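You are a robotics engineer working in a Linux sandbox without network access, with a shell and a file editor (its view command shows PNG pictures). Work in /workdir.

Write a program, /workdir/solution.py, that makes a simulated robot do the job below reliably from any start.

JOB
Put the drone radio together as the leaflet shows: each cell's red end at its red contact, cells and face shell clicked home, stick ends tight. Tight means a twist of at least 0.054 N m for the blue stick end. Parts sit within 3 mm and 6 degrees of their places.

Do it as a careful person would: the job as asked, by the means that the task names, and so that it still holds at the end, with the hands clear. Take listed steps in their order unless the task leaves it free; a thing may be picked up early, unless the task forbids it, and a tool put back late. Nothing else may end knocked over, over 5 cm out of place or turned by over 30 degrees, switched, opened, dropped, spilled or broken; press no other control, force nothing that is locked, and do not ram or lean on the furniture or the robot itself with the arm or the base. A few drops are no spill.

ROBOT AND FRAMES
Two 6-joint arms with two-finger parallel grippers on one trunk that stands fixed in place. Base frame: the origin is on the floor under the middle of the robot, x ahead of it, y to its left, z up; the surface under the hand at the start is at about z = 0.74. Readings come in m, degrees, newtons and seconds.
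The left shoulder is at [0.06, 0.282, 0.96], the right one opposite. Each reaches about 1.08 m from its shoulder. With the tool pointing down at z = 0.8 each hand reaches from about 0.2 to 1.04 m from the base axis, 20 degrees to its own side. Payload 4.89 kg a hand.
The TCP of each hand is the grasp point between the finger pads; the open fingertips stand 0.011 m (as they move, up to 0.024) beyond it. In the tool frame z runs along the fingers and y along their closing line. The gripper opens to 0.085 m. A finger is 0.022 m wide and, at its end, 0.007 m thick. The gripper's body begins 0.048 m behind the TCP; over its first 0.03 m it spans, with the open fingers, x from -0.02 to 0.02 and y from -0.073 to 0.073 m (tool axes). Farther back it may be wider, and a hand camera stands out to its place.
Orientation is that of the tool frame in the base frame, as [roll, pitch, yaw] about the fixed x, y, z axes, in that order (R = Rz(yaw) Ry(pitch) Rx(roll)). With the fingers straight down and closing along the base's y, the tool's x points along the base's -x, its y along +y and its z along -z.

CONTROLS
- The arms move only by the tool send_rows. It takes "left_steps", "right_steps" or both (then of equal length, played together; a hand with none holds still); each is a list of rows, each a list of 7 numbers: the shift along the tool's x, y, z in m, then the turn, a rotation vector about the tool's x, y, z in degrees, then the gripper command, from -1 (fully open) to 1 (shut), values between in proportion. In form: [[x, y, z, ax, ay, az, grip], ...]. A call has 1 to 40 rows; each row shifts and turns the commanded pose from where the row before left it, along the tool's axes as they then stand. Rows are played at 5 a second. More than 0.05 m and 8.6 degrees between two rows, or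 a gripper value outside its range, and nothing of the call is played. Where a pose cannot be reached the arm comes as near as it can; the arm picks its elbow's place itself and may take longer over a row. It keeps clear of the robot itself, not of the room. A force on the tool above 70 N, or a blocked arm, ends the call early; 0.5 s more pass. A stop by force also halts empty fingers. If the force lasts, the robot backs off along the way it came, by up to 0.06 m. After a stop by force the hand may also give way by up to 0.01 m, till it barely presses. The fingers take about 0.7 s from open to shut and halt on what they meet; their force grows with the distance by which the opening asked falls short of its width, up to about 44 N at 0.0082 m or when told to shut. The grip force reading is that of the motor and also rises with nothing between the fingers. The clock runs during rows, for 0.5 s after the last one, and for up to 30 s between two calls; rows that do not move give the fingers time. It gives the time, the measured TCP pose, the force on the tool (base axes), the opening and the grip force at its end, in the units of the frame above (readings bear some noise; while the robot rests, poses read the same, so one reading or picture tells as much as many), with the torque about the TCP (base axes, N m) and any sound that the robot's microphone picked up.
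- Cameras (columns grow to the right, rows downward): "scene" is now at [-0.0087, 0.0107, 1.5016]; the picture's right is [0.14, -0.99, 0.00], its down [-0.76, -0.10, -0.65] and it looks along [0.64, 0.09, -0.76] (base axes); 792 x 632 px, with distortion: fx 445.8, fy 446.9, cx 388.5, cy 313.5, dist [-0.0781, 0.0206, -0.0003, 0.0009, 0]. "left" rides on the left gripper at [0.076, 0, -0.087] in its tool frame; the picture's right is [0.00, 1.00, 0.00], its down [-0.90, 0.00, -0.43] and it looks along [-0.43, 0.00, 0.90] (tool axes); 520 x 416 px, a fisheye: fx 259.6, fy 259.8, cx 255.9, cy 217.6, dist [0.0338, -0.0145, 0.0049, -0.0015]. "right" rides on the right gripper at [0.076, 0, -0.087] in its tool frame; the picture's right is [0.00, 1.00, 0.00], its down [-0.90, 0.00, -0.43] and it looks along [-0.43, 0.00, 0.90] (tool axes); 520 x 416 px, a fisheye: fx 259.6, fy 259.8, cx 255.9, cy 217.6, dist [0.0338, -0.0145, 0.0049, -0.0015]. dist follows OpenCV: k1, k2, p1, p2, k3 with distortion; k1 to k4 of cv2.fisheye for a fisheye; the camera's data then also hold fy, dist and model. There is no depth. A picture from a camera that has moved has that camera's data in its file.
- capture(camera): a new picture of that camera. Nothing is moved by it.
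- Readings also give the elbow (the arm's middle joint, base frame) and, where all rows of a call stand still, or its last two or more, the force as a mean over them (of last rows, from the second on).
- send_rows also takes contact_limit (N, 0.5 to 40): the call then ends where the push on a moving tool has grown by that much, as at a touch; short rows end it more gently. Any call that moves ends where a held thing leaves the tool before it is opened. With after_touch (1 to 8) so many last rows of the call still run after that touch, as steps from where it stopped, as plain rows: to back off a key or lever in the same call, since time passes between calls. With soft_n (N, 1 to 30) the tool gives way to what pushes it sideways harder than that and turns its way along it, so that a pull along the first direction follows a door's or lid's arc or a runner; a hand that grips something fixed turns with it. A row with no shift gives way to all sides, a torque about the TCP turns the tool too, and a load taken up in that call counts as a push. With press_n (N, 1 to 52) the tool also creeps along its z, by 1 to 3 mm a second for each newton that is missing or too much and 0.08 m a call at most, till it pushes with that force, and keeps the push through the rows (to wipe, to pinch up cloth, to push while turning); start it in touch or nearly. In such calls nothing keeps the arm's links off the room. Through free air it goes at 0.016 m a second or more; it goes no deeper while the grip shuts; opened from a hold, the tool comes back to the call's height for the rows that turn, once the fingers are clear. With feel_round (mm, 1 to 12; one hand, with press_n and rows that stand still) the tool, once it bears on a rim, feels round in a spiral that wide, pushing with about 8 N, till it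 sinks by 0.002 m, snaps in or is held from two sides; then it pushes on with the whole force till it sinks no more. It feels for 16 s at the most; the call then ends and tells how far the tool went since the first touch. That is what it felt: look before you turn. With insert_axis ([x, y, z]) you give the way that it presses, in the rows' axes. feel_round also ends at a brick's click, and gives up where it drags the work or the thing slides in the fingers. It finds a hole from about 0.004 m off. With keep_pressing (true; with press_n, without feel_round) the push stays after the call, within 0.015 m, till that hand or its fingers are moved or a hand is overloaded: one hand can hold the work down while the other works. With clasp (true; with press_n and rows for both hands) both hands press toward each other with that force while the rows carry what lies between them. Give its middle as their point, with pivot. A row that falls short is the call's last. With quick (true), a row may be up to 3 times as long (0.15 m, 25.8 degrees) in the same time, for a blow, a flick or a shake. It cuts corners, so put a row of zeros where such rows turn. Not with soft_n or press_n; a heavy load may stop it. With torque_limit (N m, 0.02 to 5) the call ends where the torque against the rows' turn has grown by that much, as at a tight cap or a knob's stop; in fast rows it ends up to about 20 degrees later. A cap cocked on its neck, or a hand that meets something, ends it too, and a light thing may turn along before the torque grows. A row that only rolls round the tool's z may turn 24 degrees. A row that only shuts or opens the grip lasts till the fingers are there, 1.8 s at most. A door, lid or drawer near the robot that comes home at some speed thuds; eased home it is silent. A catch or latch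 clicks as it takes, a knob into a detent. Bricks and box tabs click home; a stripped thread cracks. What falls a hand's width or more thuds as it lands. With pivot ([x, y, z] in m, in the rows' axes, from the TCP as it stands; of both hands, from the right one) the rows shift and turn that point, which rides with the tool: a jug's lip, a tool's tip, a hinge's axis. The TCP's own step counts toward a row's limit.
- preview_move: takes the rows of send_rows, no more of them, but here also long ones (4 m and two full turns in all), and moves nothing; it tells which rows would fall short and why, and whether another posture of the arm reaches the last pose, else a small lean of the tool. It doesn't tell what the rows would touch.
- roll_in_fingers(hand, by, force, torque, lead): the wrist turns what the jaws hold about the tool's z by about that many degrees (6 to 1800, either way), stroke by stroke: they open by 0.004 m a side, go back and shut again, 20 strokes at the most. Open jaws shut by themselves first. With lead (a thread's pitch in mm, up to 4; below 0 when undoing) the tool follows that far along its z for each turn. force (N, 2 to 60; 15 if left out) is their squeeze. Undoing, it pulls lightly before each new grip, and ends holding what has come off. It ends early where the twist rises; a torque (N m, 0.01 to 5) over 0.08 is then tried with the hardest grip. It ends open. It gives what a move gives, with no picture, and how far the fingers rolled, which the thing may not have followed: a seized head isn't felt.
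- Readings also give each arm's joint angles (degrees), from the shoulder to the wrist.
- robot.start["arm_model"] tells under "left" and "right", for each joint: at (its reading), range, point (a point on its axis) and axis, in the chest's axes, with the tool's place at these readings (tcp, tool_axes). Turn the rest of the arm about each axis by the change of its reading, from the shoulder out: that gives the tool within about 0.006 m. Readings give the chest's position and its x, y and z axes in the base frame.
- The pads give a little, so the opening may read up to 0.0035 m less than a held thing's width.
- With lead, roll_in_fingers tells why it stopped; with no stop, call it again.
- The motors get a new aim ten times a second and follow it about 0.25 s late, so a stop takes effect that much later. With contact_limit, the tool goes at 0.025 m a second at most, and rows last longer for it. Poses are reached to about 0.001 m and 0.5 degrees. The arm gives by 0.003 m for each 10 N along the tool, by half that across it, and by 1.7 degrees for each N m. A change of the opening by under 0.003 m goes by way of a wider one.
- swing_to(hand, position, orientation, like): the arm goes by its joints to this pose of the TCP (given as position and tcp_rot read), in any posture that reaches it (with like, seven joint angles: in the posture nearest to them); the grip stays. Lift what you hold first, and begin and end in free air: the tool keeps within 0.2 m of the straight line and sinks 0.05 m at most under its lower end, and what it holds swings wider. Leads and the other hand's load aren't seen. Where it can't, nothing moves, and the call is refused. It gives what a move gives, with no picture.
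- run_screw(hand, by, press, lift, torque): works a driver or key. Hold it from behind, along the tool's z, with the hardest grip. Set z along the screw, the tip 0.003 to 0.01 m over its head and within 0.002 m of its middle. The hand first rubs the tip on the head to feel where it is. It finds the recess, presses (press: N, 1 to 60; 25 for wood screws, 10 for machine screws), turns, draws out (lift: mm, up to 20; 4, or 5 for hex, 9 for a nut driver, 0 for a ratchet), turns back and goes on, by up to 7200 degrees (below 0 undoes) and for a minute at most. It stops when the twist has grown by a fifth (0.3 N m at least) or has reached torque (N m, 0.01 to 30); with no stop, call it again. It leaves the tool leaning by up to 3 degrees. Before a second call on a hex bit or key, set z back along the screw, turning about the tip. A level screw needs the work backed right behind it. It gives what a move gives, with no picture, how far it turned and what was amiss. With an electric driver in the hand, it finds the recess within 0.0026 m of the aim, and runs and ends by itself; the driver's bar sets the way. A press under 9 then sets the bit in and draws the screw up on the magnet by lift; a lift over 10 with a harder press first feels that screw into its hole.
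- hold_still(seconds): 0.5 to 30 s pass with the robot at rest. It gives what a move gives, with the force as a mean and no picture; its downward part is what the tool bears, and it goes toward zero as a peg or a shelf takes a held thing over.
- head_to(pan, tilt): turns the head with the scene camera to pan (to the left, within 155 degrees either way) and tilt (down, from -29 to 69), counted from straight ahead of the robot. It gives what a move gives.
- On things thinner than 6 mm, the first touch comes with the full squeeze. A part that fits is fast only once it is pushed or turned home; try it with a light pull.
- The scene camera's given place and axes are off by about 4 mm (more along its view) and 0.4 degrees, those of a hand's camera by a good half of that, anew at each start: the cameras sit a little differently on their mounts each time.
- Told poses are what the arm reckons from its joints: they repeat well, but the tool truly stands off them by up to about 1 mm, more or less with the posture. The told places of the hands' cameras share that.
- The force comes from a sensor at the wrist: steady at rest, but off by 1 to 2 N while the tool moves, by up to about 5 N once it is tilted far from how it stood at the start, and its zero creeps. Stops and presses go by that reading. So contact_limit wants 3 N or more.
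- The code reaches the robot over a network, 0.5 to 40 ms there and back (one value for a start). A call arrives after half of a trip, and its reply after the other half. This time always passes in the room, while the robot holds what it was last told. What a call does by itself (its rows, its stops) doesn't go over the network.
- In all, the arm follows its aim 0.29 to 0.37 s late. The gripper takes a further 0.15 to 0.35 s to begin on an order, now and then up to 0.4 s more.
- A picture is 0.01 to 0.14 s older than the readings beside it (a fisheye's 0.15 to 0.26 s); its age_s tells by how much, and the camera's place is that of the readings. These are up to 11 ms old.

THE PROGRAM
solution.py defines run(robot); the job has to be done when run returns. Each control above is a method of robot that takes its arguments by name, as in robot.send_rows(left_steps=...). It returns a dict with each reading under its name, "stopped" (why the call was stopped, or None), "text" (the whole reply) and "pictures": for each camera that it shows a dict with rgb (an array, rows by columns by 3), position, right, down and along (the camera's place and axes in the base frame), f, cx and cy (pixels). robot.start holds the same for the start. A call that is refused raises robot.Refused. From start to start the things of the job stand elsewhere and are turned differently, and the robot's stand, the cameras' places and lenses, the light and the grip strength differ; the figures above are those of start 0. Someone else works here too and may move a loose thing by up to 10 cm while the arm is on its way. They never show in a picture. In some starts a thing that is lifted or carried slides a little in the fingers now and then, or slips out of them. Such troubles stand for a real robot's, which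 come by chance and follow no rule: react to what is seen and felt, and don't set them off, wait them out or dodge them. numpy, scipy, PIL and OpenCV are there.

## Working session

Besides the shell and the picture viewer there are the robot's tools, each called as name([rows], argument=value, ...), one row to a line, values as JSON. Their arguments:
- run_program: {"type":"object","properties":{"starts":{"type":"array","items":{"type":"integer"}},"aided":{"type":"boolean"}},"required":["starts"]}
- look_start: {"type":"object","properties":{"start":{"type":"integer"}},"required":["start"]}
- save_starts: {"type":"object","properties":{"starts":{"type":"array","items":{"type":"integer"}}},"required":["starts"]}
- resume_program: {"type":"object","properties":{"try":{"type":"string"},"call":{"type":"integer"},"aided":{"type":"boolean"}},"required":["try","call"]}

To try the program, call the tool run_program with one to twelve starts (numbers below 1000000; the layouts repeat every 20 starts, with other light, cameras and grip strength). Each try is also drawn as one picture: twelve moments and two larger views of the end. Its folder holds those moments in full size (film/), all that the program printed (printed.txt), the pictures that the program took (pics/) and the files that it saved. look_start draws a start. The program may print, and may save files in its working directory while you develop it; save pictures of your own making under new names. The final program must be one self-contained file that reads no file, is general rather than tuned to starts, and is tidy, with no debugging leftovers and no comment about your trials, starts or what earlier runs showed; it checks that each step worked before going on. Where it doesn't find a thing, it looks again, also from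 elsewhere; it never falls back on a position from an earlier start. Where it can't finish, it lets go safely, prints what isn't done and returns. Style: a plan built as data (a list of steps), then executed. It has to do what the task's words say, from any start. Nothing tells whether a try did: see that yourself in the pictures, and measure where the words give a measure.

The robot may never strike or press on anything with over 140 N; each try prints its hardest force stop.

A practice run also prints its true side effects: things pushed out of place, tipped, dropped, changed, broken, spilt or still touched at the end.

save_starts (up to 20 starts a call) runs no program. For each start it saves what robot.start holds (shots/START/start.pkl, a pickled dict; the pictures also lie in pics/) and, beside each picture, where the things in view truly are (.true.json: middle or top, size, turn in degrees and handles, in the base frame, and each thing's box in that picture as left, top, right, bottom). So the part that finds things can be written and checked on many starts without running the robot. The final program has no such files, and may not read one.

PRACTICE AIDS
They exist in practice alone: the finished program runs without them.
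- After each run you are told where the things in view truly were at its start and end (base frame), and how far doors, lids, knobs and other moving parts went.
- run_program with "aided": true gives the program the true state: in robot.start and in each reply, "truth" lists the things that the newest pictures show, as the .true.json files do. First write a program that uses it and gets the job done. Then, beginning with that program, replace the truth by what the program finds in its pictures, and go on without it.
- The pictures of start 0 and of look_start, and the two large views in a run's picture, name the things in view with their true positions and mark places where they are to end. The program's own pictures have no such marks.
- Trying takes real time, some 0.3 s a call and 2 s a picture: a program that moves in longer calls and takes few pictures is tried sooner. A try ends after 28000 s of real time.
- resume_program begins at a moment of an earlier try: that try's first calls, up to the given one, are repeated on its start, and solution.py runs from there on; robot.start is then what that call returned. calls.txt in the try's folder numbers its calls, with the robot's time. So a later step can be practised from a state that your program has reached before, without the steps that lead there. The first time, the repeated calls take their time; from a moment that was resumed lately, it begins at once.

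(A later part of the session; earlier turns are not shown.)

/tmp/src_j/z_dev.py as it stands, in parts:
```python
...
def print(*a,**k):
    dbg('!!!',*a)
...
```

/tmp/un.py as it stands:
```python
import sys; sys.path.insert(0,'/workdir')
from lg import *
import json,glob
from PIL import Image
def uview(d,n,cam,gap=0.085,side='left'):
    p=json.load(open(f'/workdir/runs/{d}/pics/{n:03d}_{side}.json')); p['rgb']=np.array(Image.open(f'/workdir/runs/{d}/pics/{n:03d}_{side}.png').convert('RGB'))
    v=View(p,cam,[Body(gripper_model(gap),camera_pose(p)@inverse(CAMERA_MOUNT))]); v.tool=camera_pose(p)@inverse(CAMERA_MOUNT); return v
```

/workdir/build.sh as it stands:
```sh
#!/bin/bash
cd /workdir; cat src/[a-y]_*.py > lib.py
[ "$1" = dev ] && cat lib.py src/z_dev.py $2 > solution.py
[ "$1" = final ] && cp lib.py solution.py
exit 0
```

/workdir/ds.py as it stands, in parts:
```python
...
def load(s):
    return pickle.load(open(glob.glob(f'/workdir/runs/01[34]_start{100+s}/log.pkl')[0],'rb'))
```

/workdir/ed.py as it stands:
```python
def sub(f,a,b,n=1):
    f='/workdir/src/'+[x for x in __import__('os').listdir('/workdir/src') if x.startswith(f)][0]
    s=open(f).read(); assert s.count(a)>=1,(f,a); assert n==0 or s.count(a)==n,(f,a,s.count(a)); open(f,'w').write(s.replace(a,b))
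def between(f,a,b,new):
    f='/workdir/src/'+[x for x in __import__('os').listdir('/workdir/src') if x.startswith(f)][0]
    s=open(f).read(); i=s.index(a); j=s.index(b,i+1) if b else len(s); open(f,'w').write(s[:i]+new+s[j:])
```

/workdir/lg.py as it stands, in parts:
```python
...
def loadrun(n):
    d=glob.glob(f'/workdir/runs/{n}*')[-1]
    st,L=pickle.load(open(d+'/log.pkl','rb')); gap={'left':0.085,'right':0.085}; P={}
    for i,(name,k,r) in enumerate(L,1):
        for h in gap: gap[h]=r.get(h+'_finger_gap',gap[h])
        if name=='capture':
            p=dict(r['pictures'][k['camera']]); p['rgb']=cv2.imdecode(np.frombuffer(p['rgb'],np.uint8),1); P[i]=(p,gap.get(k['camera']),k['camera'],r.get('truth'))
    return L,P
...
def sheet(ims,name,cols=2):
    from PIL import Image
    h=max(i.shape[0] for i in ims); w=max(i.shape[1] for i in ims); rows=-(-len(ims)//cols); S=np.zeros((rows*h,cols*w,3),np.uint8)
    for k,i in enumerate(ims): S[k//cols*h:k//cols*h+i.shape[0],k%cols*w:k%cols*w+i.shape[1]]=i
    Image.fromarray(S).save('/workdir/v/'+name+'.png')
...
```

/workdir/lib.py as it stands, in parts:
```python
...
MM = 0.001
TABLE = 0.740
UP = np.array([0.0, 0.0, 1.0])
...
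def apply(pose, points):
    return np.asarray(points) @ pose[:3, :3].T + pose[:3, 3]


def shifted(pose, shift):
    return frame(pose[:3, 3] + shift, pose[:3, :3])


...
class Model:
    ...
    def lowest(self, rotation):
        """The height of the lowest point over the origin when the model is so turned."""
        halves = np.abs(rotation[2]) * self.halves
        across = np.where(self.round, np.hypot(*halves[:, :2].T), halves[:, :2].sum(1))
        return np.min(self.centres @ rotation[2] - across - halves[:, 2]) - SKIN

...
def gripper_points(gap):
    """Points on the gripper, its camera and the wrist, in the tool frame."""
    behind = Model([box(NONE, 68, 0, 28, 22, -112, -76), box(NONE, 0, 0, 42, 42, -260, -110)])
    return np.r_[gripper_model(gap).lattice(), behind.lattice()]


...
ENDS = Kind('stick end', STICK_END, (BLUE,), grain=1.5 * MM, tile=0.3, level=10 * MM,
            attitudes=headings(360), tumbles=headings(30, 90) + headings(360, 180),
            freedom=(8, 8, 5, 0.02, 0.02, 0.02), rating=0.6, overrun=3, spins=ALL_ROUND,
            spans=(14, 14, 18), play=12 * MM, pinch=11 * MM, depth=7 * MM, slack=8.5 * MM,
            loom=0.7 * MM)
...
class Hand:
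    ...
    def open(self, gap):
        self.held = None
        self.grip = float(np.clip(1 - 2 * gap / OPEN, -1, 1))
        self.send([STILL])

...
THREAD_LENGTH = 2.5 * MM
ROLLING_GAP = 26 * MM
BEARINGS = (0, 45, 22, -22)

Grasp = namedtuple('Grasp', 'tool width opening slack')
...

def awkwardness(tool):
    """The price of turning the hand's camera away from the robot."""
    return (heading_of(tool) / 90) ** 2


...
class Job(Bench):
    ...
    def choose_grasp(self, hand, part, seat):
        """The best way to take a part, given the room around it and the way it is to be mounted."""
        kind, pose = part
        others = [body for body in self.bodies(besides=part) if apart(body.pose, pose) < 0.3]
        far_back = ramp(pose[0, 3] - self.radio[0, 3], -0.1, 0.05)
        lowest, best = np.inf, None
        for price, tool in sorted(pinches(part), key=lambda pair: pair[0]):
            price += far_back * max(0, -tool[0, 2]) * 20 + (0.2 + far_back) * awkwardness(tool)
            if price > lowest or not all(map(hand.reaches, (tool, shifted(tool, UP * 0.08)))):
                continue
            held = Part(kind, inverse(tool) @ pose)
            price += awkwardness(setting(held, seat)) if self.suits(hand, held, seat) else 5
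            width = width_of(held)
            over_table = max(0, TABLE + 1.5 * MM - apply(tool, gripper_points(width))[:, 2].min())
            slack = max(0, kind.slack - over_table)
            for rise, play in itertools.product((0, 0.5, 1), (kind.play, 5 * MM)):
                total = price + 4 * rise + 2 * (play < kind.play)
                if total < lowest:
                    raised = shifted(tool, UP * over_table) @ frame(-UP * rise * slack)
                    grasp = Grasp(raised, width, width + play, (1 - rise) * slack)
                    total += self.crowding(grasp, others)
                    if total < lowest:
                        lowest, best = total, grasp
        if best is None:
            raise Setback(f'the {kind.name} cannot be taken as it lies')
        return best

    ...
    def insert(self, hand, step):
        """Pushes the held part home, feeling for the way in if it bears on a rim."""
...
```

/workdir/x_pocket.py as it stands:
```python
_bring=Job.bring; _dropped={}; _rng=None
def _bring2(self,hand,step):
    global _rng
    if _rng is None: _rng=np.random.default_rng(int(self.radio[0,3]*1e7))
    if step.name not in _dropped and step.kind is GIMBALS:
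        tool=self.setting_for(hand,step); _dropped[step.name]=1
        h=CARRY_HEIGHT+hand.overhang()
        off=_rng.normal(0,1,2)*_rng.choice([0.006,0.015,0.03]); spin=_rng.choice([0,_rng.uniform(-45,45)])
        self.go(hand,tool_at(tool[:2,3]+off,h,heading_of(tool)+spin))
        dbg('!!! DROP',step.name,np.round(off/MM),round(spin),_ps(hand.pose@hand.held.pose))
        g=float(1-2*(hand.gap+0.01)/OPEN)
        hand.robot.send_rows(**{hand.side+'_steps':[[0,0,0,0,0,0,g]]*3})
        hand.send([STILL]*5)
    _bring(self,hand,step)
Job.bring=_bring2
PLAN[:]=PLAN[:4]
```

```bash
cd /workdir && sed -n 245,425p runs/038_start515/out.txt | cut -c1-260 | sed 's/shell\[[^]]*\]y[-0-9]*t[0-9.]* //g; s/gimbal\[[^]]*\]y[-0-9]*t[0-9.]* //g'
```

```text
#143 t282 move<travel<go [6] l p[642.1,-81.6,845.0] r[179.8,-0.3,179.9] F[0.29,-0.2,-0.19] Tz0.01 g85.3/0 
#144 capture left look<look_from<look_twice
   T  m cell[541,89,757]y-96t8 m cell[533,9,757]y-96t0  ck end[537,-125,749]y-45t0 ck end[642,-81,759]y-37t0
   sight stick end 2  0.90 [642, -82, 758] 
   fit rate end 2 [642.2, -81.8, 749.2] [0.0, 0.0, -0.0] d [-0.1, 0.0, 0.3] 0.0deg q1.00
   fit rate end 2 [642.2, -81.7, 749.2] [0.0, 0.0, -0.0] d [-0.0, 0.0, 0.0] 0.0deg q1.00
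   grasp [642.2, -81.7, 777.4] [180.0, -0.0, 180.0] h-0 [14.  26.   8.5]
#145 t284 move<travel<go [5] l p[642.9,-82.2,842.3] r[-179.8,0.3,179.9] F[0.17,0.33,-0.13] Tz0.0 g85.3/0 
#146 capture left look<look_from<pick
   T  m cell[541,89,757]y-96t8 m cell[533,9,757]y-96t0  ck end[537,-125,749]y-45t0 ck end[642,-81,759]y-37t0
   fit rate end 1 [641.8, -81.6, 749.2] [0.0, 0.0, -0.0] d [-0.4, 0.2, 0.0] 0.0deg q1.00
#147 t286 open<pick<mount [1] l p[643.0,-82.2,842.3] r[-179.8,0.3,-180.0] F[0.22,0.27,0.06] Tz0.0 g25.7/0 
#148 t288 move<pick<mount [5] l p[642.1,-81.6,827.5] r[179.8,-0.3,-179.5] F[0.29,0.27,-0.08] Tz0.03 g25.7/0 
#149 t290 feel<pick<mount [12,4] l p[642.0,-81.6,777.5] r[179.8,-0.3,-179.5] F[0.27,0.07,-0.08] Tz0.02 g25.7/0 
#150 t292 open<shut<pick [1] l p[642.1,-81.6,777.6] r[179.8,-0.3,-179.5] F[0.24,-0.1,-0.07] Tz0.01 g13.9/32 
#151 t295 move<travel<go [12] l p[584.9,-5.2,834.1] r[179.6,-0.5,175.3] F[0.24,0.15,-0.2] Tz0.01 g13.9/31 
#152 capture left look<look_from<bring
   T  m cell[541,89,757]y-96t8 m cell[533,9,757]y-96t0  ck end[537,-125,749]y-45t0 ck end[586,-5,818]y-57t4
   held 0.79 [-2.4, 0.1, -1.6] [0.0, 1.1, -0.0]
   fit measure_radio back 1 [567.4, 45.0, 740.0] [-95.7, -0.0, -0.0] d [-0.2, -0.2, -0.0] 0.0deg q0.92
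#153 t297 move<travel<go [5] l p[582.4,-4.7,824.3] r[179.9,1.0,174.7] F[-0.26,0.9,5.21] Tz0.01 g13.9/32 
#154 capture left look<look_from<bring
   T  m cell[541,89,757]y-96t8 m cell[533,9,757]y-96t0  ck end[537,-125,749]y-45t0 ck end[583,-4,808]y-57t5
   held 0.72 [-0.1, -0.0, -0.1] [0.0, 0.2, -0.0]
   fit measure_radio back 1 [567.5, 45.0, 740.0] [-95.7, -0.0, -0.1] d [0.1, -0.0, -0.0] 0.0deg q0.92
#155 t300 move<insert<mount [5] l p[582.4,-4.6,823.8] r[-180.0,1.2,174.7] F[-0.82,0.09,16.14] Tz0.01 g13.9/32 
#156 t301 feel<insert<mount [11,5] l p[582.5,-4.5,824.2] r[-180.0,1.3,174.7] F[0.1,-0.4,1.7] Tz0.01 g13.9/32 stopped in row 3 (left hand): TOUCH
#157 t303 insert<mount<carry_out [5,8] l p[582.0,-4.3,824.1] r[-180.0,1.4,174.7] F[0.3,0.24,6.48] Tz0.0 g13.9/31 
#158 t319 insert<mount<carry_out [5,8,3] l p[583.5,-3.7,823.4] r[-179.9,0.9,175.2] F[-0.77,-0.19,7.57] Tz0.02 g13.9/32 the left tool went since the first touch: [0.0016,0.0003,-0.0006]
#159 t321 open<let_go<release [1] l p[583.6,-3.7,823.5] r[-179.9,0.8,175.2] F[-0.12,-0.22,0.22] Tz0.01 g22.3/0 
#160 t323 move<let_go<release [6] l p[583.5,-3.9,849.7] r[-179.9,0.8,174.7] F[0.05,0.0,-0.37] Tz0.01 g22.3/0 
#161 t324 open<let_go<release [1] l p[583.5,-3.9,849.7] r[-179.9,0.8,174.7] F[0.03,0.1,-0.55] Tz0.01 g85.3/0 
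#162 t326 move<travel<go [6] l p[550.1,30.3,841.3] r[179.7,0.3,179.6] F[0.21,-0.16,-0.14] Tz0.02 g85.3/0 
#163 capture left look<look_from<look_twice
   T  m cell[545,92,757]y-94t8 m cell[539,12,757]y-94t0  ck end[537,-125,749]y-45t0 ck end[572,-93,747]y28t86
#164 t328 move<travel<go [7] l p[584.9,-4.0,844.5] r[179.9,-0.2,-179.9] F[0.07,0.12,-0.12] Tz0.01 g85.3/0 
#165 capture left look<look_from<look_twice
   T  m cell[545,92,757]y-94t8 m cell[539,12,757]y-94t0  ck end[537,-125,749]y-45t0 ck end[572,-93,747]y28t86
   fit measure_radio back 2 [573.2, 48.8, 740.0] [-93.8, -0.0, -0.1] d [5.7, 3.8, -0.0] 1.9deg q0.75
   fit rate end 2 [592.0, 3.3, 785.8] [-93.8, -0.7, -0.3] d [0.0, 3.8, 2.2] 0.7deg q0.12
   >>> right stick end 0.0 [-3.8 -0.2  2.2] 0.7
   !!! mount the right stick end: it is not home
#166 t332 move<travel<go [7] l p[556.9,34.1,845.3] r[179.9,-0.2,-179.9] F[0.16,0.21,0.24] Tz-0.01 g85.3/0 
#167 capture left look<look_from<look_twice
   T  m cell[545,92,757]y-94t8 m cell[539,12,757]y-94t0  ck end[537,-125,749]y-45t0 ck end[572,-93,747]y28t86
#168 t334 move<travel<go [6] l p[592.3,-0.2,844.8] r[-179.8,0.3,179.6] F[0.22,-0.03,-0.13] Tz0.03 g85.3/0 
#169 capture left look<look_from<look_twice
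   T  m cell[545,92,757]y-94t8 m cell[539,12,757]y-94t0  ck end[537,-125,749]y-45t0 ck end[572,-93,747]y28t86
   fit measure_radio back 2 [573.2, 48.9, 739.9] [-93.8, -0.0, -0.1] d [-0.0, 0.1, -0.0] 0.0deg q0.79
   fit rate end 2 [593.3, 2.4, 787.3] [-93.8, -1.3, 2.4] d [1.3, 2.9, 3.8] 2.8deg q0.15
   >>> right stick end 0.0 [-2.9  1.1  3.8] 2.8
#170 t338 move<travel<go [8] l p[551.2,30.9,845.2] r[179.9,-0.1,-179.8] F[-0.09,-0.16,-0.05] Tz0.0 g85.3/0 
#171 capture left look<look_from<look_twice
   T  m cell[545,92,757]y-94t8 m cell[539,12,757]y-94t0  ck end[537,-125,749]y-45t0 ck end[572,-93,747]y28t86
#172 t340 move<travel<go [6] l p[586.4,-3.1,845.2] r[180.0,-0.1,-179.8] F[0.23,-0.09,-0.22] Tz-0.01 g85.3/0 
#173 capture left look<look_from<look_twice
   T  m cell[545,92,757]y-94t8 m cell[539,12,757]y-94t0  ck end[537,-125,749]y-45t0 ck end[572,-93,747]y28t86
   sight stick end 2  0.56 [572, -91, 749] 
   sight stick end 2 fallen 0.93 [573, -94, 747] [0.45, -0.89, -0.04]
   fit rate end 2 [584.0, -5.0, 794.8] [-5.3, -1.7, 0.5] d [-2.3, -1.1, -2.0] 1.9deg q0.01
   fit rate end 2 [588.0, -4.0, 735.8] [-5.3, 0.1, -0.3] d [0.0, 0.0, 0.0] 0.0deg q0.00
   fit rate end 2 [578.8, -3.9, 745.0] [1.0, 0.0, 0.0] d [0.0, 0.0, 0.0] 0.0deg q0.00
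   fit rate end 2 [580.1, -8.5, 745.0] [0.866, 0.5, 0.0] d [0.0, 0.0, 0.0] 0.0deg q0.00
   fit rate end 2 [583.4, -11.8, 745.0] [0.5, 0.866, 0.0] d [0.0, 0.0, 0.0] 0.0deg q0.00
   fit rate end 2 [578.8, -3.9, 745.0] [1.0, 0.0, 0.0] d [0.0, 0.0, 0.0] 0.0deg q0.00
   fit rate end 2 [580.1, -8.5, 745.0] [0.866, 0.5, 0.0] d [0.0, 0.0, 0.0] 0.0deg q0.00
   fit rate end 2 [583.4, -11.8, 745.0] [0.5, 0.866, 0.0] d [0.0, 0.0, 0.0] 0.0deg q0.00
   fit rate end 2 [588.0, -13.1, 745.0] [0.0, 1.0, 0.0] d [0.0, 0.0, 0.0] 0.0deg q0.00
#174 t345 move<travel<go [9] l p[538.4,-59.5,905.0] r[180.0,0.0,179.7] F[-0.01,0.27,-0.26] Tz0.0 g85.3/0 
#175 capture left look<look_from<look_twice
   T  m cell[545,92,757]y-94t8 m cell[539,12,757]y-94t0  ck end[537,-125,749]y-45t0 ck end[572,-93,747]y28t86
#176 t348 move<travel<go [7] l p[572.8,-92.8,905.1] r[180.0,0.0,-179.8] F[0.24,-0.04,-0.02] Tz0.02 g85.3/0 
#177 capture left look<look_from<look_twice
   T  m cell[545,92,757]y-94t8 m cell[539,12,757]y-94t0  ck end[537,-125,749]y-45t0 ck end[572,-93,747]y28t86
   sight stick end 2  0.22 [566, -94, 756] 
   sight stick end 2 fallen 0.89 [572, -95, 748] [-0.41, 0.89, -0.19]
   fit rate end 2 [590.0, 3.7, 800.0] [0.062, -0.613, 0.788] d [3.7, 7.6, 3.2] 38.3deg q0.26
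   fit rate end 2 [572.9, -89.5, 739.7] [-0.071, -0.474, 0.878] d [1.2, 4.2, -4.1] 28.9deg q0.94
   fit rate end 2 [576.2, -102.7, 749.6] [-0.408, 0.893, -0.191] d [-0.1, -1.1, -3.4] 12.3deg q1.00
   fit rate end 2 [568.4, -86.0, 747.2] [0.459, -0.888, -0.007] d [1.2, -0.3, -5.8] 2.7deg q0.96
   fit rate end 2 [568.6, -86.1, 746.6] [0.397, -0.904, 0.16] d [-3.1, -1.6, -6.3] 25.4deg q0.98
   fit rate end 2 [568.5, -86.0, 746.9] [0.462, -0.887, -0.008] d [1.5, -0.3, -0.4] 2.6deg q0.95
   fit rate end 2 [576.3, -102.5, 748.6] [-0.446, 0.895, -0.027] d [-3.7, -0.9, 7.0] 3.8deg q0.95
   fit rate end 2 [568.6, -86.1, 746.7] [0.399, -0.903, 0.159] d [-1.1, -1.6, -6.3] 25.4deg q0.98
   fit rate end 2 [576.1, -102.8, 749.4] [-0.392, 0.9, -0.192] d [2.6, 0.0, 2.1] 25.9deg q0.99
#178 t354 move<travel<go [16] l p[553.1,-50.5,830.4] r[179.8,29.6,114.4] F[0.33,0.08,0.47] Tz0.0 g85.3/0 
#179 capture left look<look_from<look_along
   T  m cell[545,92,757]y-94t8 m cell[539,12,757]y-94t0  ck end[537,-125,749]y-45t0 ck end[572,-93,747]y28t86
   fit rate end 3 [577.0, -102.8, 748.1] [-0.424, 0.889, -0.174] d [0.7, -0.1, -1.4] 1.4deg q0.97
   fit rate end 3 [569.3, -86.2, 744.9] [0.418, -0.902, 0.111] d [0.1, 0.3, -0.0] 3.7deg q1.00
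   grasp [577.5, -103.9, 768.1] [-0.21, 0.454, -0.866] h115 [14.  26.   1.4]
#180 t362 move<travel<go [37] l p[592.0,-133.3,823.9] r[-180.0,30.0,-65.0] F[-0.53,0.3,-0.08] Tz0.05 g85.3/0 
#181 capture left look<look_from<pick
   T  m cell[545,92,757]y-94t8 m cell[539,12,757]y-94t0  ck end[537,-125,749]y-45t0 ck end[572,-93,747]y28t86
   fit rate end 1 [568.6, -85.1, 744.9] [0.434, -0.894, 0.111] d [-0.7, 1.1, 0.0] 1.0deg q1.00
#182 t364 open<pick<mount [1] l p[592.0,-133.4,823.9] r[-180.0,30.0,-65.0] F[-0.43,0.33,0.0] Tz0.03 g26.4/0 
#183 t366 move<pick<mount [5] l p[588.5,-125.7,811.2] r[180.0,30.0,-64.0] F[-0.18,-0.1,-0.07] Tz0.02 g26.4/0 
#184 t369 feel<pick<mount [12,4] l p[577.5,-102.3,768.1] r[180.0,30.0,-64.0] F[-0.4,0.13,0.02] Tz0.01 g26.4/0 
#185 t370 open<shut<pick [1] l p[577.5,-102.3,768.1] r[180.0,30.0,-64.0] F[-0.57,0.19,-0.01] Tz-0.01 g13.9/32 
   !!! mount the right stick end: the stick end has to be taken afresh
#186 t378 move<travel<go [28] l p[576.3,203.8,788.8] r[-179.9,-53.6,-119.9] F[0.01,-0.73,0.52] Tz0.03 g0.0/26 stopped in row 28 (left hand): the held thing left the tool; the commanded pose is now the measured one
   !!! mount the right stick end: the stick end slipped out of the fingers
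#187 t379 open<let_go<free_hands [1] l p[576.3,203.8,788.9] r[-179.9,-53.6,-119.9] F[-0.07,-0.85,1.04] Tz0.05 g8.1/0 
#188 t381 move<let_go<free_hands [7] l p[587.8,225.0,844.6] r[-179.9,-53.6,-119.9] F[-0.21,-0.77,0.73] Tz0.11 g8.1/0 
#189 t383 open<let_go<free_hands [1] l p[587.8,225.0,844.6] r[-179.9,-53.6,-119.9] F[-0.23,-0.71,0.5] Tz0.12 g84.9/0 
#190 t387 move<travel<go [19] l p[557.1,35.0,844.9] r[-180.0,0.0,-180.0] F[0.07,0.41,-0.1] Tz0.02 g85.3/0 
#191 capture left look<look_from<look_twice
   T  m cell[545,92,757]y-94t8 m cell[539,12,757]y-94t0  ck end[537,-125,749]y-45t0 ck end[593,238,747]y-28t86
#192 t389 move<travel<go [6] l p[591.3,-0.5,845.0] r[-180.0,0.0,-180.0] F[0.27,0.24,0.0] Tz0.0 g85.3/0 
#193 capture left look<look_from<look_twice
   T  m cell[545,92,757]y-94t8 m cell[539,12,757]y-94t0  ck end[537,-125,749]y-45t0 ck end[593,238,747]y-28t86
   fit measure_radio back 2 [573.2, 48.8, 739.9] [-93.8, -0.0, -0.1] d [-0.0, -0.0, -0.0] 0.0deg q0.78
   fit rate end 2 [594.6, 3.0, 785.4] [-93.8, 1.5, -1.0] d [2.7, 3.4, 1.9] 1.8deg q0.16
   >>> right stick end 0.0 [-3.6  2.4  1.9] 1.8
#194 t394 move<travel<go [10] l p[503.0,-91.8,844.6] r[-180.0,0.0,-180.0] F[0.06,0.22,0.05] Tz0.01 g85.3/0 
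#195 capture left look<look_from<look_twice
   T  m cell[545,92,757]y-94t8 m cell[539,12,757]y-94t0  ck end[537,-125,749]y-45t0 ck end[593,238,747]y-28t86
#196 t396 move<travel<go [7] l p[537.6,-126.5,844.7] r[179.6,-0.1,-180.0] F[-0.01,0.19,0.01] Tz0.02 g85.3/0 
#197 capture left look<look_from<look_twice
   T  m cell[545,92,757]y-94t8 m cell[539,12,757]y-94t0  ck end[537,-125,749]y-45t0 ck end[593,238,747]y-28t86
   sight stick end 2  0.91 [536, -126, 750] 
   fit rate end 2 [536.5, -126.0, 740.8] [0.0, -0.0, 0.0] d [-0.0, 0.0, 0.1] 0.0deg q1.00
   fit rate end 2 [536.5, -126.0, 740.8] [0.0, -0.0, 0.0] d [-0.0, 0.0, 0.0] 0.0deg q1.00
   grasp [536.5, -126.0, 769.0] [180.0, 0.0, -180.0] h0 [14.  26.   8.5]
#198 t398 move<travel<go [5] l p[537.3,-126.1,834.1] r[-179.9,0.0,-180.0] F[0.14,0.46,0.25] Tz0.0 g85.3/0 
#199 capture left look<look_from<pick
   T  m cell[545,92,757]y-94t8 m cell[539,12,757]y-94t0  ck end[537,-125,749]y-45t0 ck end[593,238,747]y-28t86
   fit rate end 1 [536.5, -126.2, 740.8] [0.0, 0.0, -0.0] d [0.0, -0.2, 0.0] 0.0deg q1.00
#200 t400 open<pick<mount [1] l p[537.3,-126.2,834.1] r[-179.9,0.0,-180.0] F[0.15,0.61,0.13] Tz0.01 g25.7/0 
#201 t402 move<pick<mount [5] l p[537.4,-126.2,818.6] r[-179.9,0.0,-180.0] F[0.31,0.27,0.39] Tz0.01 g25.7/0 
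#202 t405 feel<pick<mount [12,4] l p[536.4,-126.3,769.0] r[-179.9,0.0,-180.0] F[0.26,0.05,0.35] Tz0.01 g25.7/0 
#203 t406 open<shut<pick [1] l p[536.4,-126.3,768.2] r[-179.9,0.0,-180.0] F[0.02,0.07,0.73] Tz0.02 g13.9/32 
#204 t410 move<travel<go [15] l p[592.1,-0.7,832.4] r[-180.0,-0.1,176.2] F[-0.07,0.17,0.08] Tz0.01 g13.9/32 
#205 capture left look<look_from<bring
   T  m cell[545,92,757]y-94t8 m cell[539,12,757]y-94t0  ck end[592,0,813]y-48t1 ck end[593,238,747]y-28t86
   held 0.93 [0.5, -0.1, 0.1] [-0.0, 0.2, 0.0]
   fit measure_radio back 1 [573.2, 48.6, 739.9] [-93.9, -0.0, -0.1] d [-0.0, -0.2, -0.0] 0.0deg q0.91
#206 t412 move<travel<go [5] l p[592.2,0.3,821.5] r[-179.7,0.3,176.2] F[0.24,0.39,0.56] Tz0.01 g13.9/32 
#207 capture left look<look_from<bring
   T  m cell[546,93,757]y-94t8 m cell[541,13,757]y-94t0  ck end[592,1,802]y-48t1 ck end[593,238,747]y-28t86
   held 0.96 [-0.1, -0.1, -0.2] [-0.0, 0.8, 0.0]
   fit measure_radio back 1 [574.3, 50.1, 739.9] [-93.2, -0.0, -0.1] d [1.2, 1.5, -0.0] 0.6deg q0.92
#208 t414 move<insert<mount [5] l p[594.0,1.1,819.6] r[-179.8,0.8,176.7] F[0.09,0.37,0.24] Tz0.02 g13.9/31 
#209 t416 feel<insert<mount [11,5] l p[594.3,0.9,817.4] r[-179.8,0.8,176.7] F[0.4,0.3,1.4] Tz0.0 g13.9/32 stopped in row 5 (left hand): TOUCH
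#210 t418 insert<mount<carry_out [5,8] l p[594.5,0.9,817.1] r[-179.8,0.8,176.7] F[-0.54,0.4,6.58] Tz0.03 g13.9/32 
#211 t434 insert<mount<carry_out [5,8,3] l p[592.9,1.8,811.7] r[-179.9,1.4,177.8] F[-0.17,0.25,7.82] Tz-0.02 g13.9/32 the left tool went since the first touch: [-0.0017,0.0011,-0.005]
#212 t436 open<let_go<release [1] l p[592.9,1.9,811.8] r[180.0,1.4,177.8] F[0.11,0.32,-0.04] Tz0.01 g21.7/0 
#213 t438 move<let_go<release [7] l p[591.3,3.1,841.0] r[-179.8,0.9,176.8] F[0.1,0.54,0.02] Tz0.0 g21.7/0 
#214 t440 open<let_go<release [1] l p[591.3,3.1,841.0] r[-179.8,0.9,176.8] F[0.09,0.56,0.02] Tz0.0 g85.3/0 
#215 t442 move<travel<go [6] l p[558.8,37.7,841.4] r[179.8,-0.3,178.9] F[-0.08,0.36,0.02] Tz0.02 g85.3/0 
#216 capture left look<look_from<look_twice
   T  m cell[545,93,757]y-93t8 m cell[541,13,757]y-93t0  ck end[593,2,793]y-47t0 ck end[593,238,747]y-28t86
#217 t444 move<travel<go [8] l p[593.4,1.4,845.4] r[179.8,-0.3,180.0] F[-0.09,0.06,-0.01] Tz0.0 g85.3/0 
#218 capture left look<look_from<look_twice
   T  m cell[545,93,757]y-93t8 m cell[541,13,757]y-93t0  ck end[593,2,793]y-47t0 ck end[593,238,747]y-28t86
   fit measure_radio back 2 [574.1, 50.2, 739.9] [-92.7, -0.0, -0.1] d [-0.2, 0.1, -0.0] 0.5deg q0.93
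   fit rate end 2 [593.3, 1.5, 783.2] [-92.7, 2.7, -0.4] d [-0.5, 0.2, -0.3] 2.7deg q0.99
   >>> right stick end 0.97 [-0.1 -0.5 -0.3] 2.7
#219 t448 move<travel<go [5] l p[594.4,1.7,838.4] r[-179.8,0.3,-180.0] F[-0.04,0.16,0.03] Tz0.0 g85.3/0 
#220 t449 open<tighten<carry_out [1] l p[593.6,1.4,838.6] r[-179.8,0.3,-179.5] F[0.0,0.16,0.1] Tz0.01 g26.0/0 
#221 t452 feel<tighten<carry_out [9,4] l p[594.1,1.5,810.4] r[-179.7,0.3,-179.5] F[0.02,0.82,3.24] Tz0.01 g26.0/0 stopped in row 9 (left hand): TOUCH
   !!! tighten the right stick end: the fingers met something
#222 t453 move<let_go<free_hands [6] l p[593.7,1.5,844.8] r[-179.8,0.3,-179.5] F[-0.18,0.22,-0.35] Tz0.0 g26.0/0 
#223 t455 open<let_go<free_hands [1] l p[593.7,1.5,844.8] r[-179.8,0.3,-179.5] F[-0.12,0.37,-0.43] Tz0.0 g85.3/0 
#224 t457 move<travel<go [6] l p[559.0,36.6,845.1] r[180.0,-0.1,-180.0] F[0.1,0.46,-0.2] Tz0.01 g85.3/0 
#225 capture left look<look_from<look_twice
   T  m cell[545,93,757]y-93t8 m cell[541,13,757]y-93t0  ck end[593,2,793]y-47t0 ck end[593,238,747]y-28t86
#226 t459 move<travel<go [6] l p[593.4,1.8,844.7] r[180.0,-0.1,179.9] F[0.06,-0.16,0.07] Tz0.0 g85.3/0 
#227 capture left look<look_from<look_twice
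   T  m cell[545,93,757]y-93t8 m cell[541,13,757]y-93t0  ck end[593,2,793]y-47t0 ck end[593,238,747]y-28t86
   fit measure_radio back 2 [574.2, 50.1, 739.9] [-92.7, -0.0, -0.1] d [0.1, -0.2, -0.0] 0.0deg q0.92
   fit rate end 2 [593.1, 1.3, 784.1] [-92.7, 1.4, -0.8] d [-0.8, 0.2, 0.6] 1.6deg q0.97
   >>> right stick end 0.96 [-0.1 -0.8  0.6] 1.6
#228 t462 move<travel<go [5] l p[594.6,1.4,838.8] r[180.0,-0.1,179.9] F[0.15,0.16,0.25] Tz0.01 g85.3/0 
#229 t464 open<tighten<carry_out [1] l p[594.6,1.4,838.9] r[180.0,-0.1,179.9] F[0.21,0.35,0.27] Tz0.0 g26.0/0 
#230 t466 feel<tighten<carry_out [9,4] l p[594.5,1.3,810.4] r[180.0,-0.1,179.9] F[-0.7,0.27,2.39] Tz0.02 g26.0/0 stopped in row 9 (left hand): TOUCH
   !!! tighten the right stick end: the fingers met something
#231 t468 move<let_go<free_hands [7] l p[594.4,1.4,844.9] r[180.0,-0.1,179.9] F[0.02,-0.07,0.26] Tz0.01 g26.0/0 
#232 t470 open<let_go<free_hands [1] l p[594.3,1.4,844.9] r[180.0,-0.1,179.9] F[0.04,-0.17,0.22] Tz0.01 g85.3/0 
#233 t472 move<travel<go [6] l p[558.5,36.3,844.9] r[180.0,-0.1,179.9] F[-0.11,0.29,0.36] Tz0.01 g85.3/0 
#234 capture left look<look_from<look_twice
```

```bash
cd /workdir && python - <<'E'
from lg import *
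L,P=loadrun('038_start515')
sheet([P[i][0]['rgb'] for i in (144,152,154,163,165,227)],'a',3)
E
```

```text
(no output)
```

View /workdir/v/a.png

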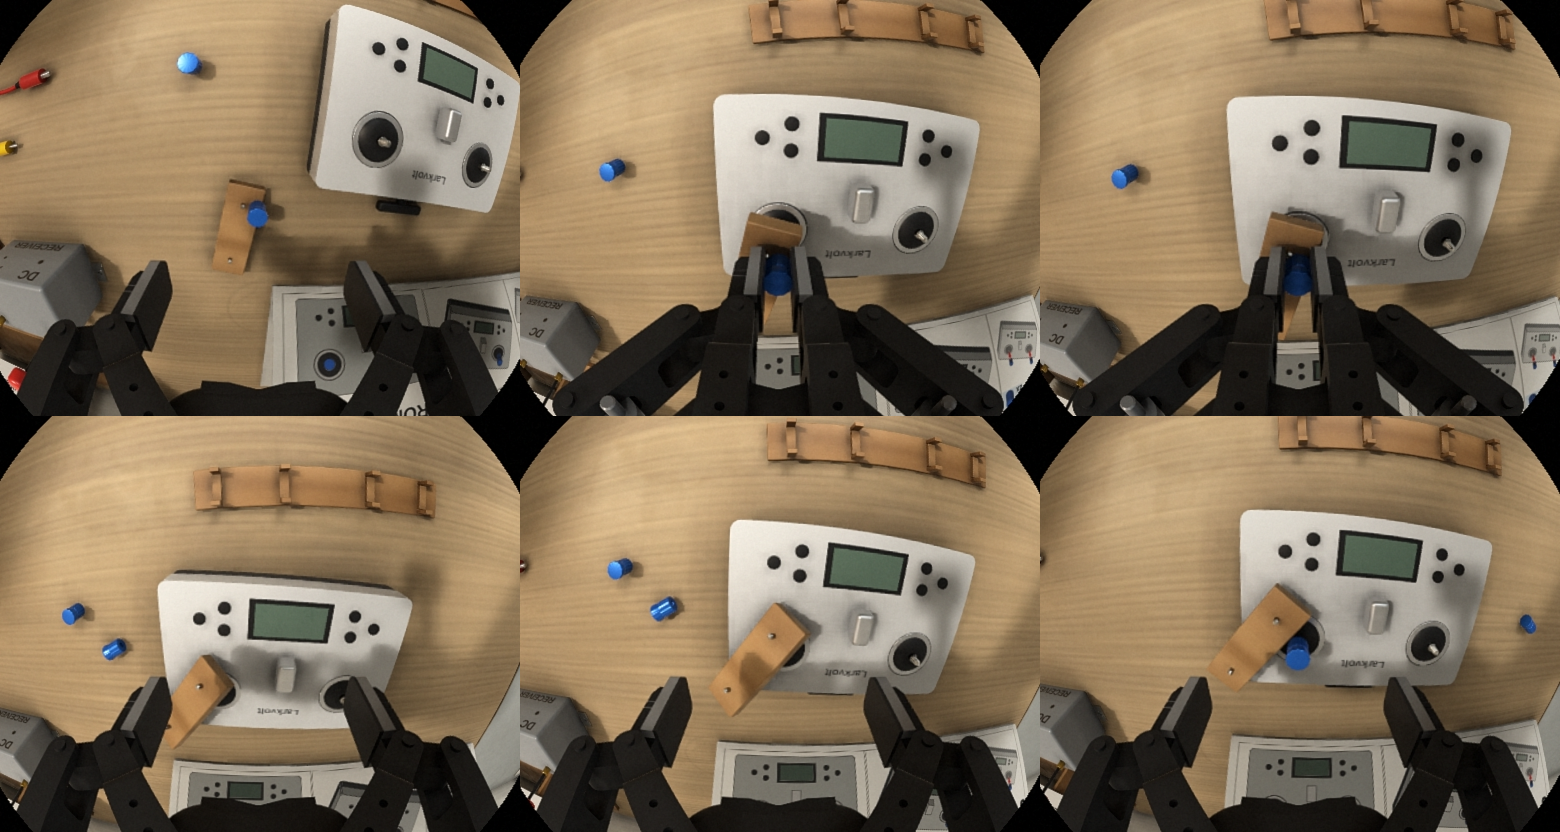

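```bash
cd /workdir && python - <<'E'
import json,glob
for s in range(20):
    fs=glob.glob(f'shots/{s}/**/*.true.json',recursive=True)
    seen={}
    for f in fs:
        t=json.load(open(f)); t=t if isinstance(t,list) else t.get('things',t)
        for x in t:
            if any(w in x['name'] for w in ('peg block','stick end')): seen[(x['name'],tuple(x['centre']))]=x
    blk=[x for x in seen.values() if 'block' in x['name']]
    for x in seen.values():
        if 'end' in x['name'] and x['centre'][2]>0.752: print(s,x['centre'],x['size'],[(b['centre'],b['size'],b['yaw']) for b in blk])
E
for d in runs/0[23]*_start*{15,35,55,05,25,45,65}; do [ -f $d/out.txt ] && echo $d $(grep '!!!' $d/out.txt | grep -i 'stick end' | cut -c8-70 | uniq -c | tr '\n' '|' | cut -c1-250); done
python - <<'E'
import sys; sys.path.insert(0,'/tmp')
from un import *
fs=sorted(glob.glob('/workdir/runs/037_start515/pics/*.png'))
print(len(fs))
sheet([np.array(Image.open(f).convert('RGB').resize((325,260))) for f in fs[-48::2]],'a',6)
E
```

```text
5 [0.589, -0.154, 0.759] [0.014, 0.014, 0.018] [([0.554, -0.148, 0.747], [0.028, 0.08, 0.015], -83.0)]
15 [0.642, -0.081, 0.759] [0.014, 0.014, 0.018] [([0.663, -0.097, 0.747], [0.028, 0.08, 0.015], -104.0)]
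runs/027_start215 1 DROP first stick end 0.37 [619.9, -50.6, 804.9] [-2.1, 0.1, -0.| 1 mount the first stick end: the stick end slipped out of the fin| 1 DROP second stick end 0.89 [587.8, 70.0, 805.8] [-5.8, 0.1, 0.2| 1 mount the second stick end
runs/038_start515 1 mount the right stick end: it is not home| 1 mount the right stick end: the stick end has to be taken afresh| 1 mount the right stick end: the stick end slipped out of the fin| 20 tighten the right stick end: the fingers met som
runs/024_start135 1 Not done: mount the second cell, mount the first gimbal, mount |
runs/029_start235
runs/035_start335
runs/025_start155 1 DROP first stick end 0.83 [595.1, -15.0, 805.5] [-5.1, -0.0, 0.| 1 mount the first stick end: the stick end slipped out of the fin| 2 mount the first stick end: the stick end has to be taken afresh| 2 mount the second stick end
runs/026_start205
runs/033_start305 1 DROP right stick end 0.11 [667.3, -110.1, 804.8] [0.5, 0.0, -0.| 1 mount the right stick end: the stick end slipped out of the fin| 1 DROP left stick end 0.13 [598.1, -121.6, 805.4] [0.5, -0.1, -0.| 1 mount the left stick end:
runs/021_start125 1 Not done: face shell, first stick end, first stick end, second |
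runs/022_start125 1 Not done: mount the face shell, mount the first stick end, tigh|
runs/029_start225
runs/024_start145 1 DROP first stick end 0.14 [665.1, -106.1, 804.9] [0.5, 0.0, -0.| 1 mount the first stick end: the stick end slipped out of the fin| 1 DROP second stick end 0.36 [612.7, -69.0, 804.9] [0.5, 0.4, -0.| 1 mount the second stick end
145
```

View /workdir/v/a.png

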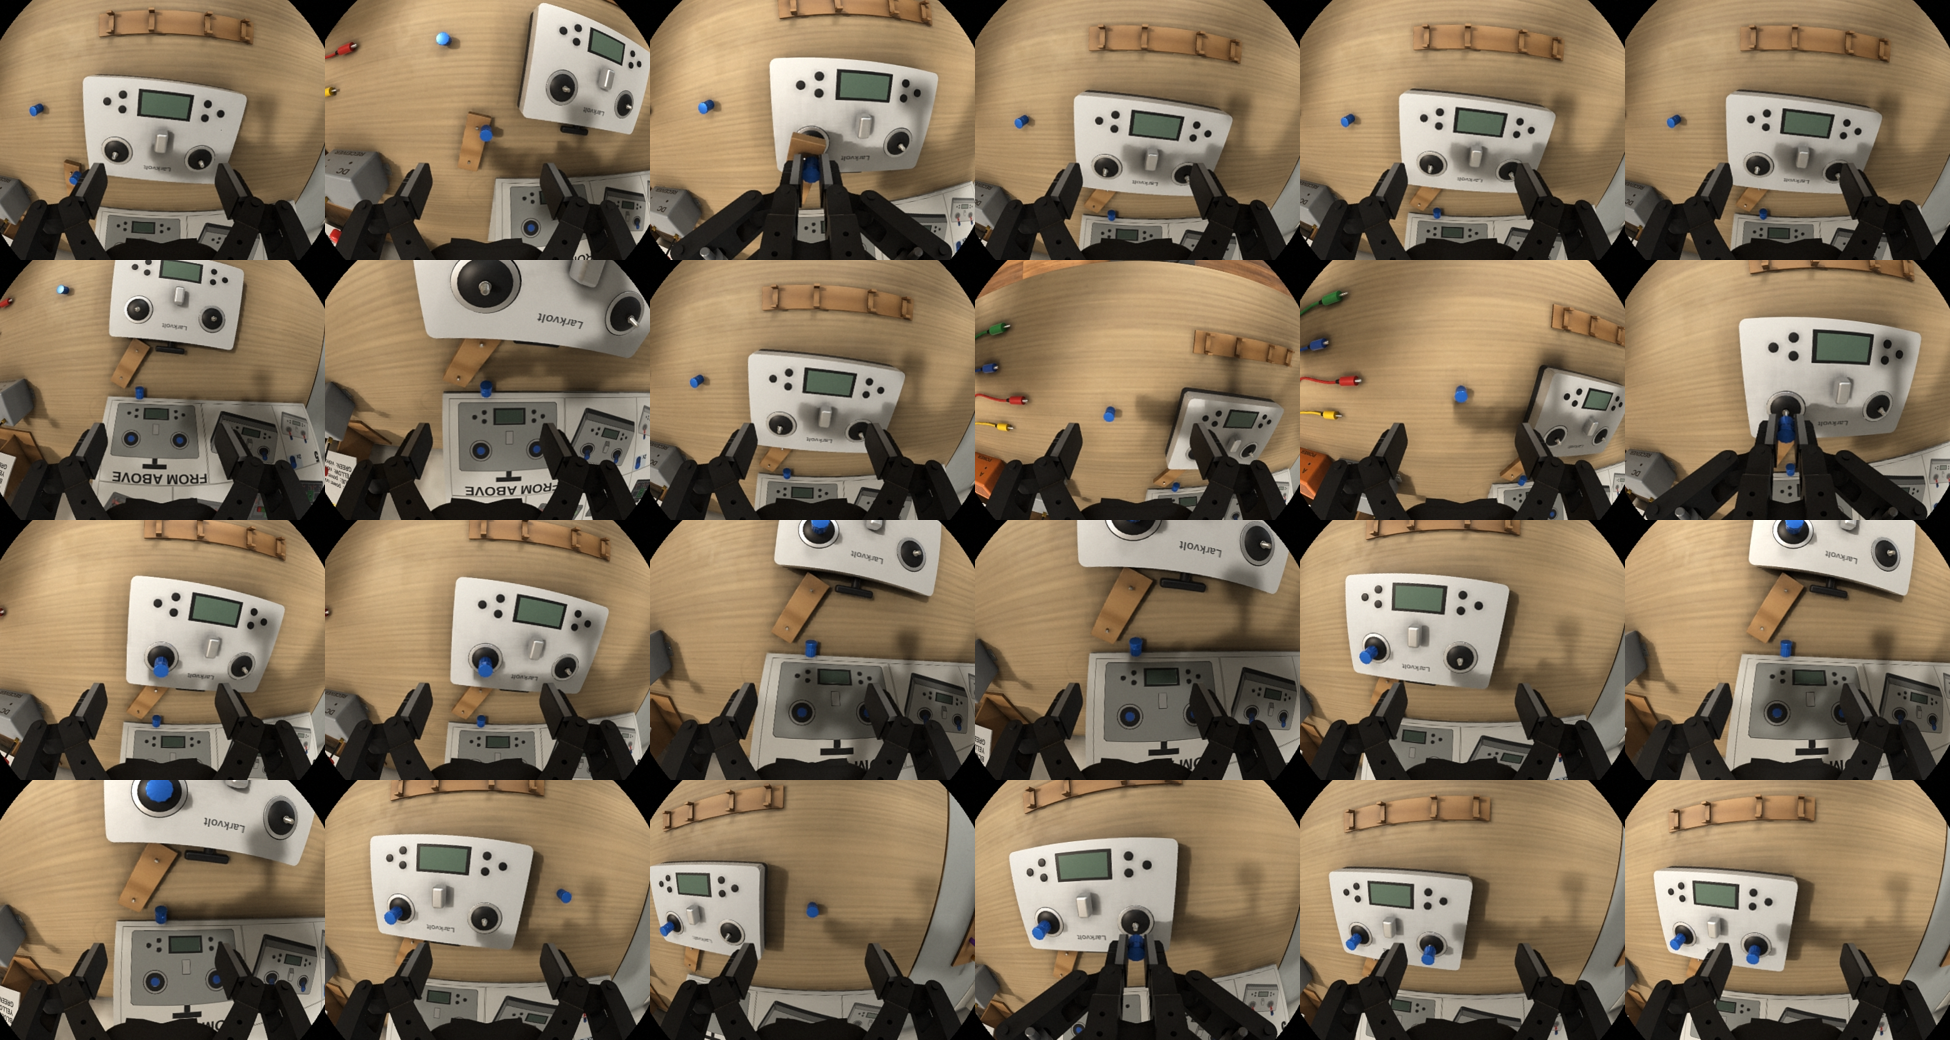

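```bash
cd /workdir && cat > /tmp/props.py <<'E'
import sys,glob,pickle,numpy as np
for d in sorted(sum([glob.glob(f'/workdir/runs/{r}_*') for r in sys.argv[1:]],[])):
    try: st,L=pickle.load(open(d+'/log.pkl','rb'))
    except Exception: continue
    first={};last={};when={}
    for i,(name,k,r) in enumerate([('s',{},st)]+L):
        T=r.get('truth') or []
        names=[t['name'] for t in T]
        for t in T:
            n=t['name']
            if any(w in n for w in ('lithium','gimbal','stick end','face shell','spacer','nut','arm')) or names.count(n)>1: continue
            first.setdefault(n,t); 
            if n in last and np.linalg.norm(np.subtract(t['centre'],last[n]['centre']))>0.008: when.setdefault(n,[]).append(i)
            last[n]=t
    out=[]
    for n in first:
        dd=np.linalg.norm(np.subtract(first[n]['centre'],last[n]['centre']))*1000; dy=(last[n]['yaw']-first[n]['yaw']+180)%360-180
        if dd>10 or abs(dy)>8: out.append(f"{n} {dd:.0f}mm {dy:.0f}deg t{last[n].get('tilt')} @{when.get(n)}")
    if out: print(d.split('/')[-1],'; '.join(out))
E
python /tmp/props.py 026 027 028 029 030 031 032 033 035 038
```

```text
027_start207 radio back shell 63mm 0deg t0 @[149]
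028_start137 cell rest 11mm 0deg t0 @None
028_start213 radio back shell 33mm 0deg t0 @[181]
030_start229 radio back shell 39mm 8deg t0 @[104]
030_start254 blue plug 527mm 150deg t90 @[299, 300, 301, 303, 304, 305, 324, 328, 329, 330, 353, 354, 355, 356, 357, 358, 359, 377, 378, 402, 404, 405, 456, 457, 475, 476, 477, 500, 501, 502, 503, 526, 527, 549, 550, 570, 571, 572, 591, 592, 610, 615, 616, 643, 644, 645, 647, 649, 672, 673, 674, 675, 676, 677, 678, 701, 703, 721, 722]; cell rest 21mm -2deg t0 @[37]
033_start314 radio back shell 16mm -3deg t0 @[152]
033_start318 radio back shell 22mm 0deg t0 @[214]
038_start515 peg block 105mm -28deg t6 @[151, 159]
```

```bash
cd /workdir && python - <<'E'
from ed import *
sub('g_','''def awkwardness(tool):''','''def floor_for(part):
    """What the fingertips must stay above. A stick end on its block may stand beside a peg."""
    kind, pose = part
    foot = pose[2, 3] + kind.model.lowest(pose[:3, :3])
    on_block = kind is ENDS and abs(pose[2, 2]) > 0.95 and foot > TABLE + 4 * MM
    return foot + PEG_HEIGHT if on_block else TABLE


def awkwardness(tool):''')
sub('g_','''            over_table = max(0, TABLE + 1.5 * MM - apply(tool, gripper_points(width))[:, 2].min())
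            slack = max(0, kind.slack - over_table)
''','''            tips = apply(tool, gripper_points(width))[:, 2].min()
            lift = max(0, floor_for(part) + 1.5 * MM - tips)
            slack = max(0, kind.slack - lift)
''')
sub('g_','shifted(tool, UP * over_table)','shifted(tool, UP * lift)')
sub('g_',"ROLLING_GAP = 26 * MM\n","ROLLING_GAP = 26 * MM\nPEG_HEIGHT = 6 * MM\n")
E
./build.sh dev x_pocket.py && python -c "import solution"
```

```text
(no output)
```

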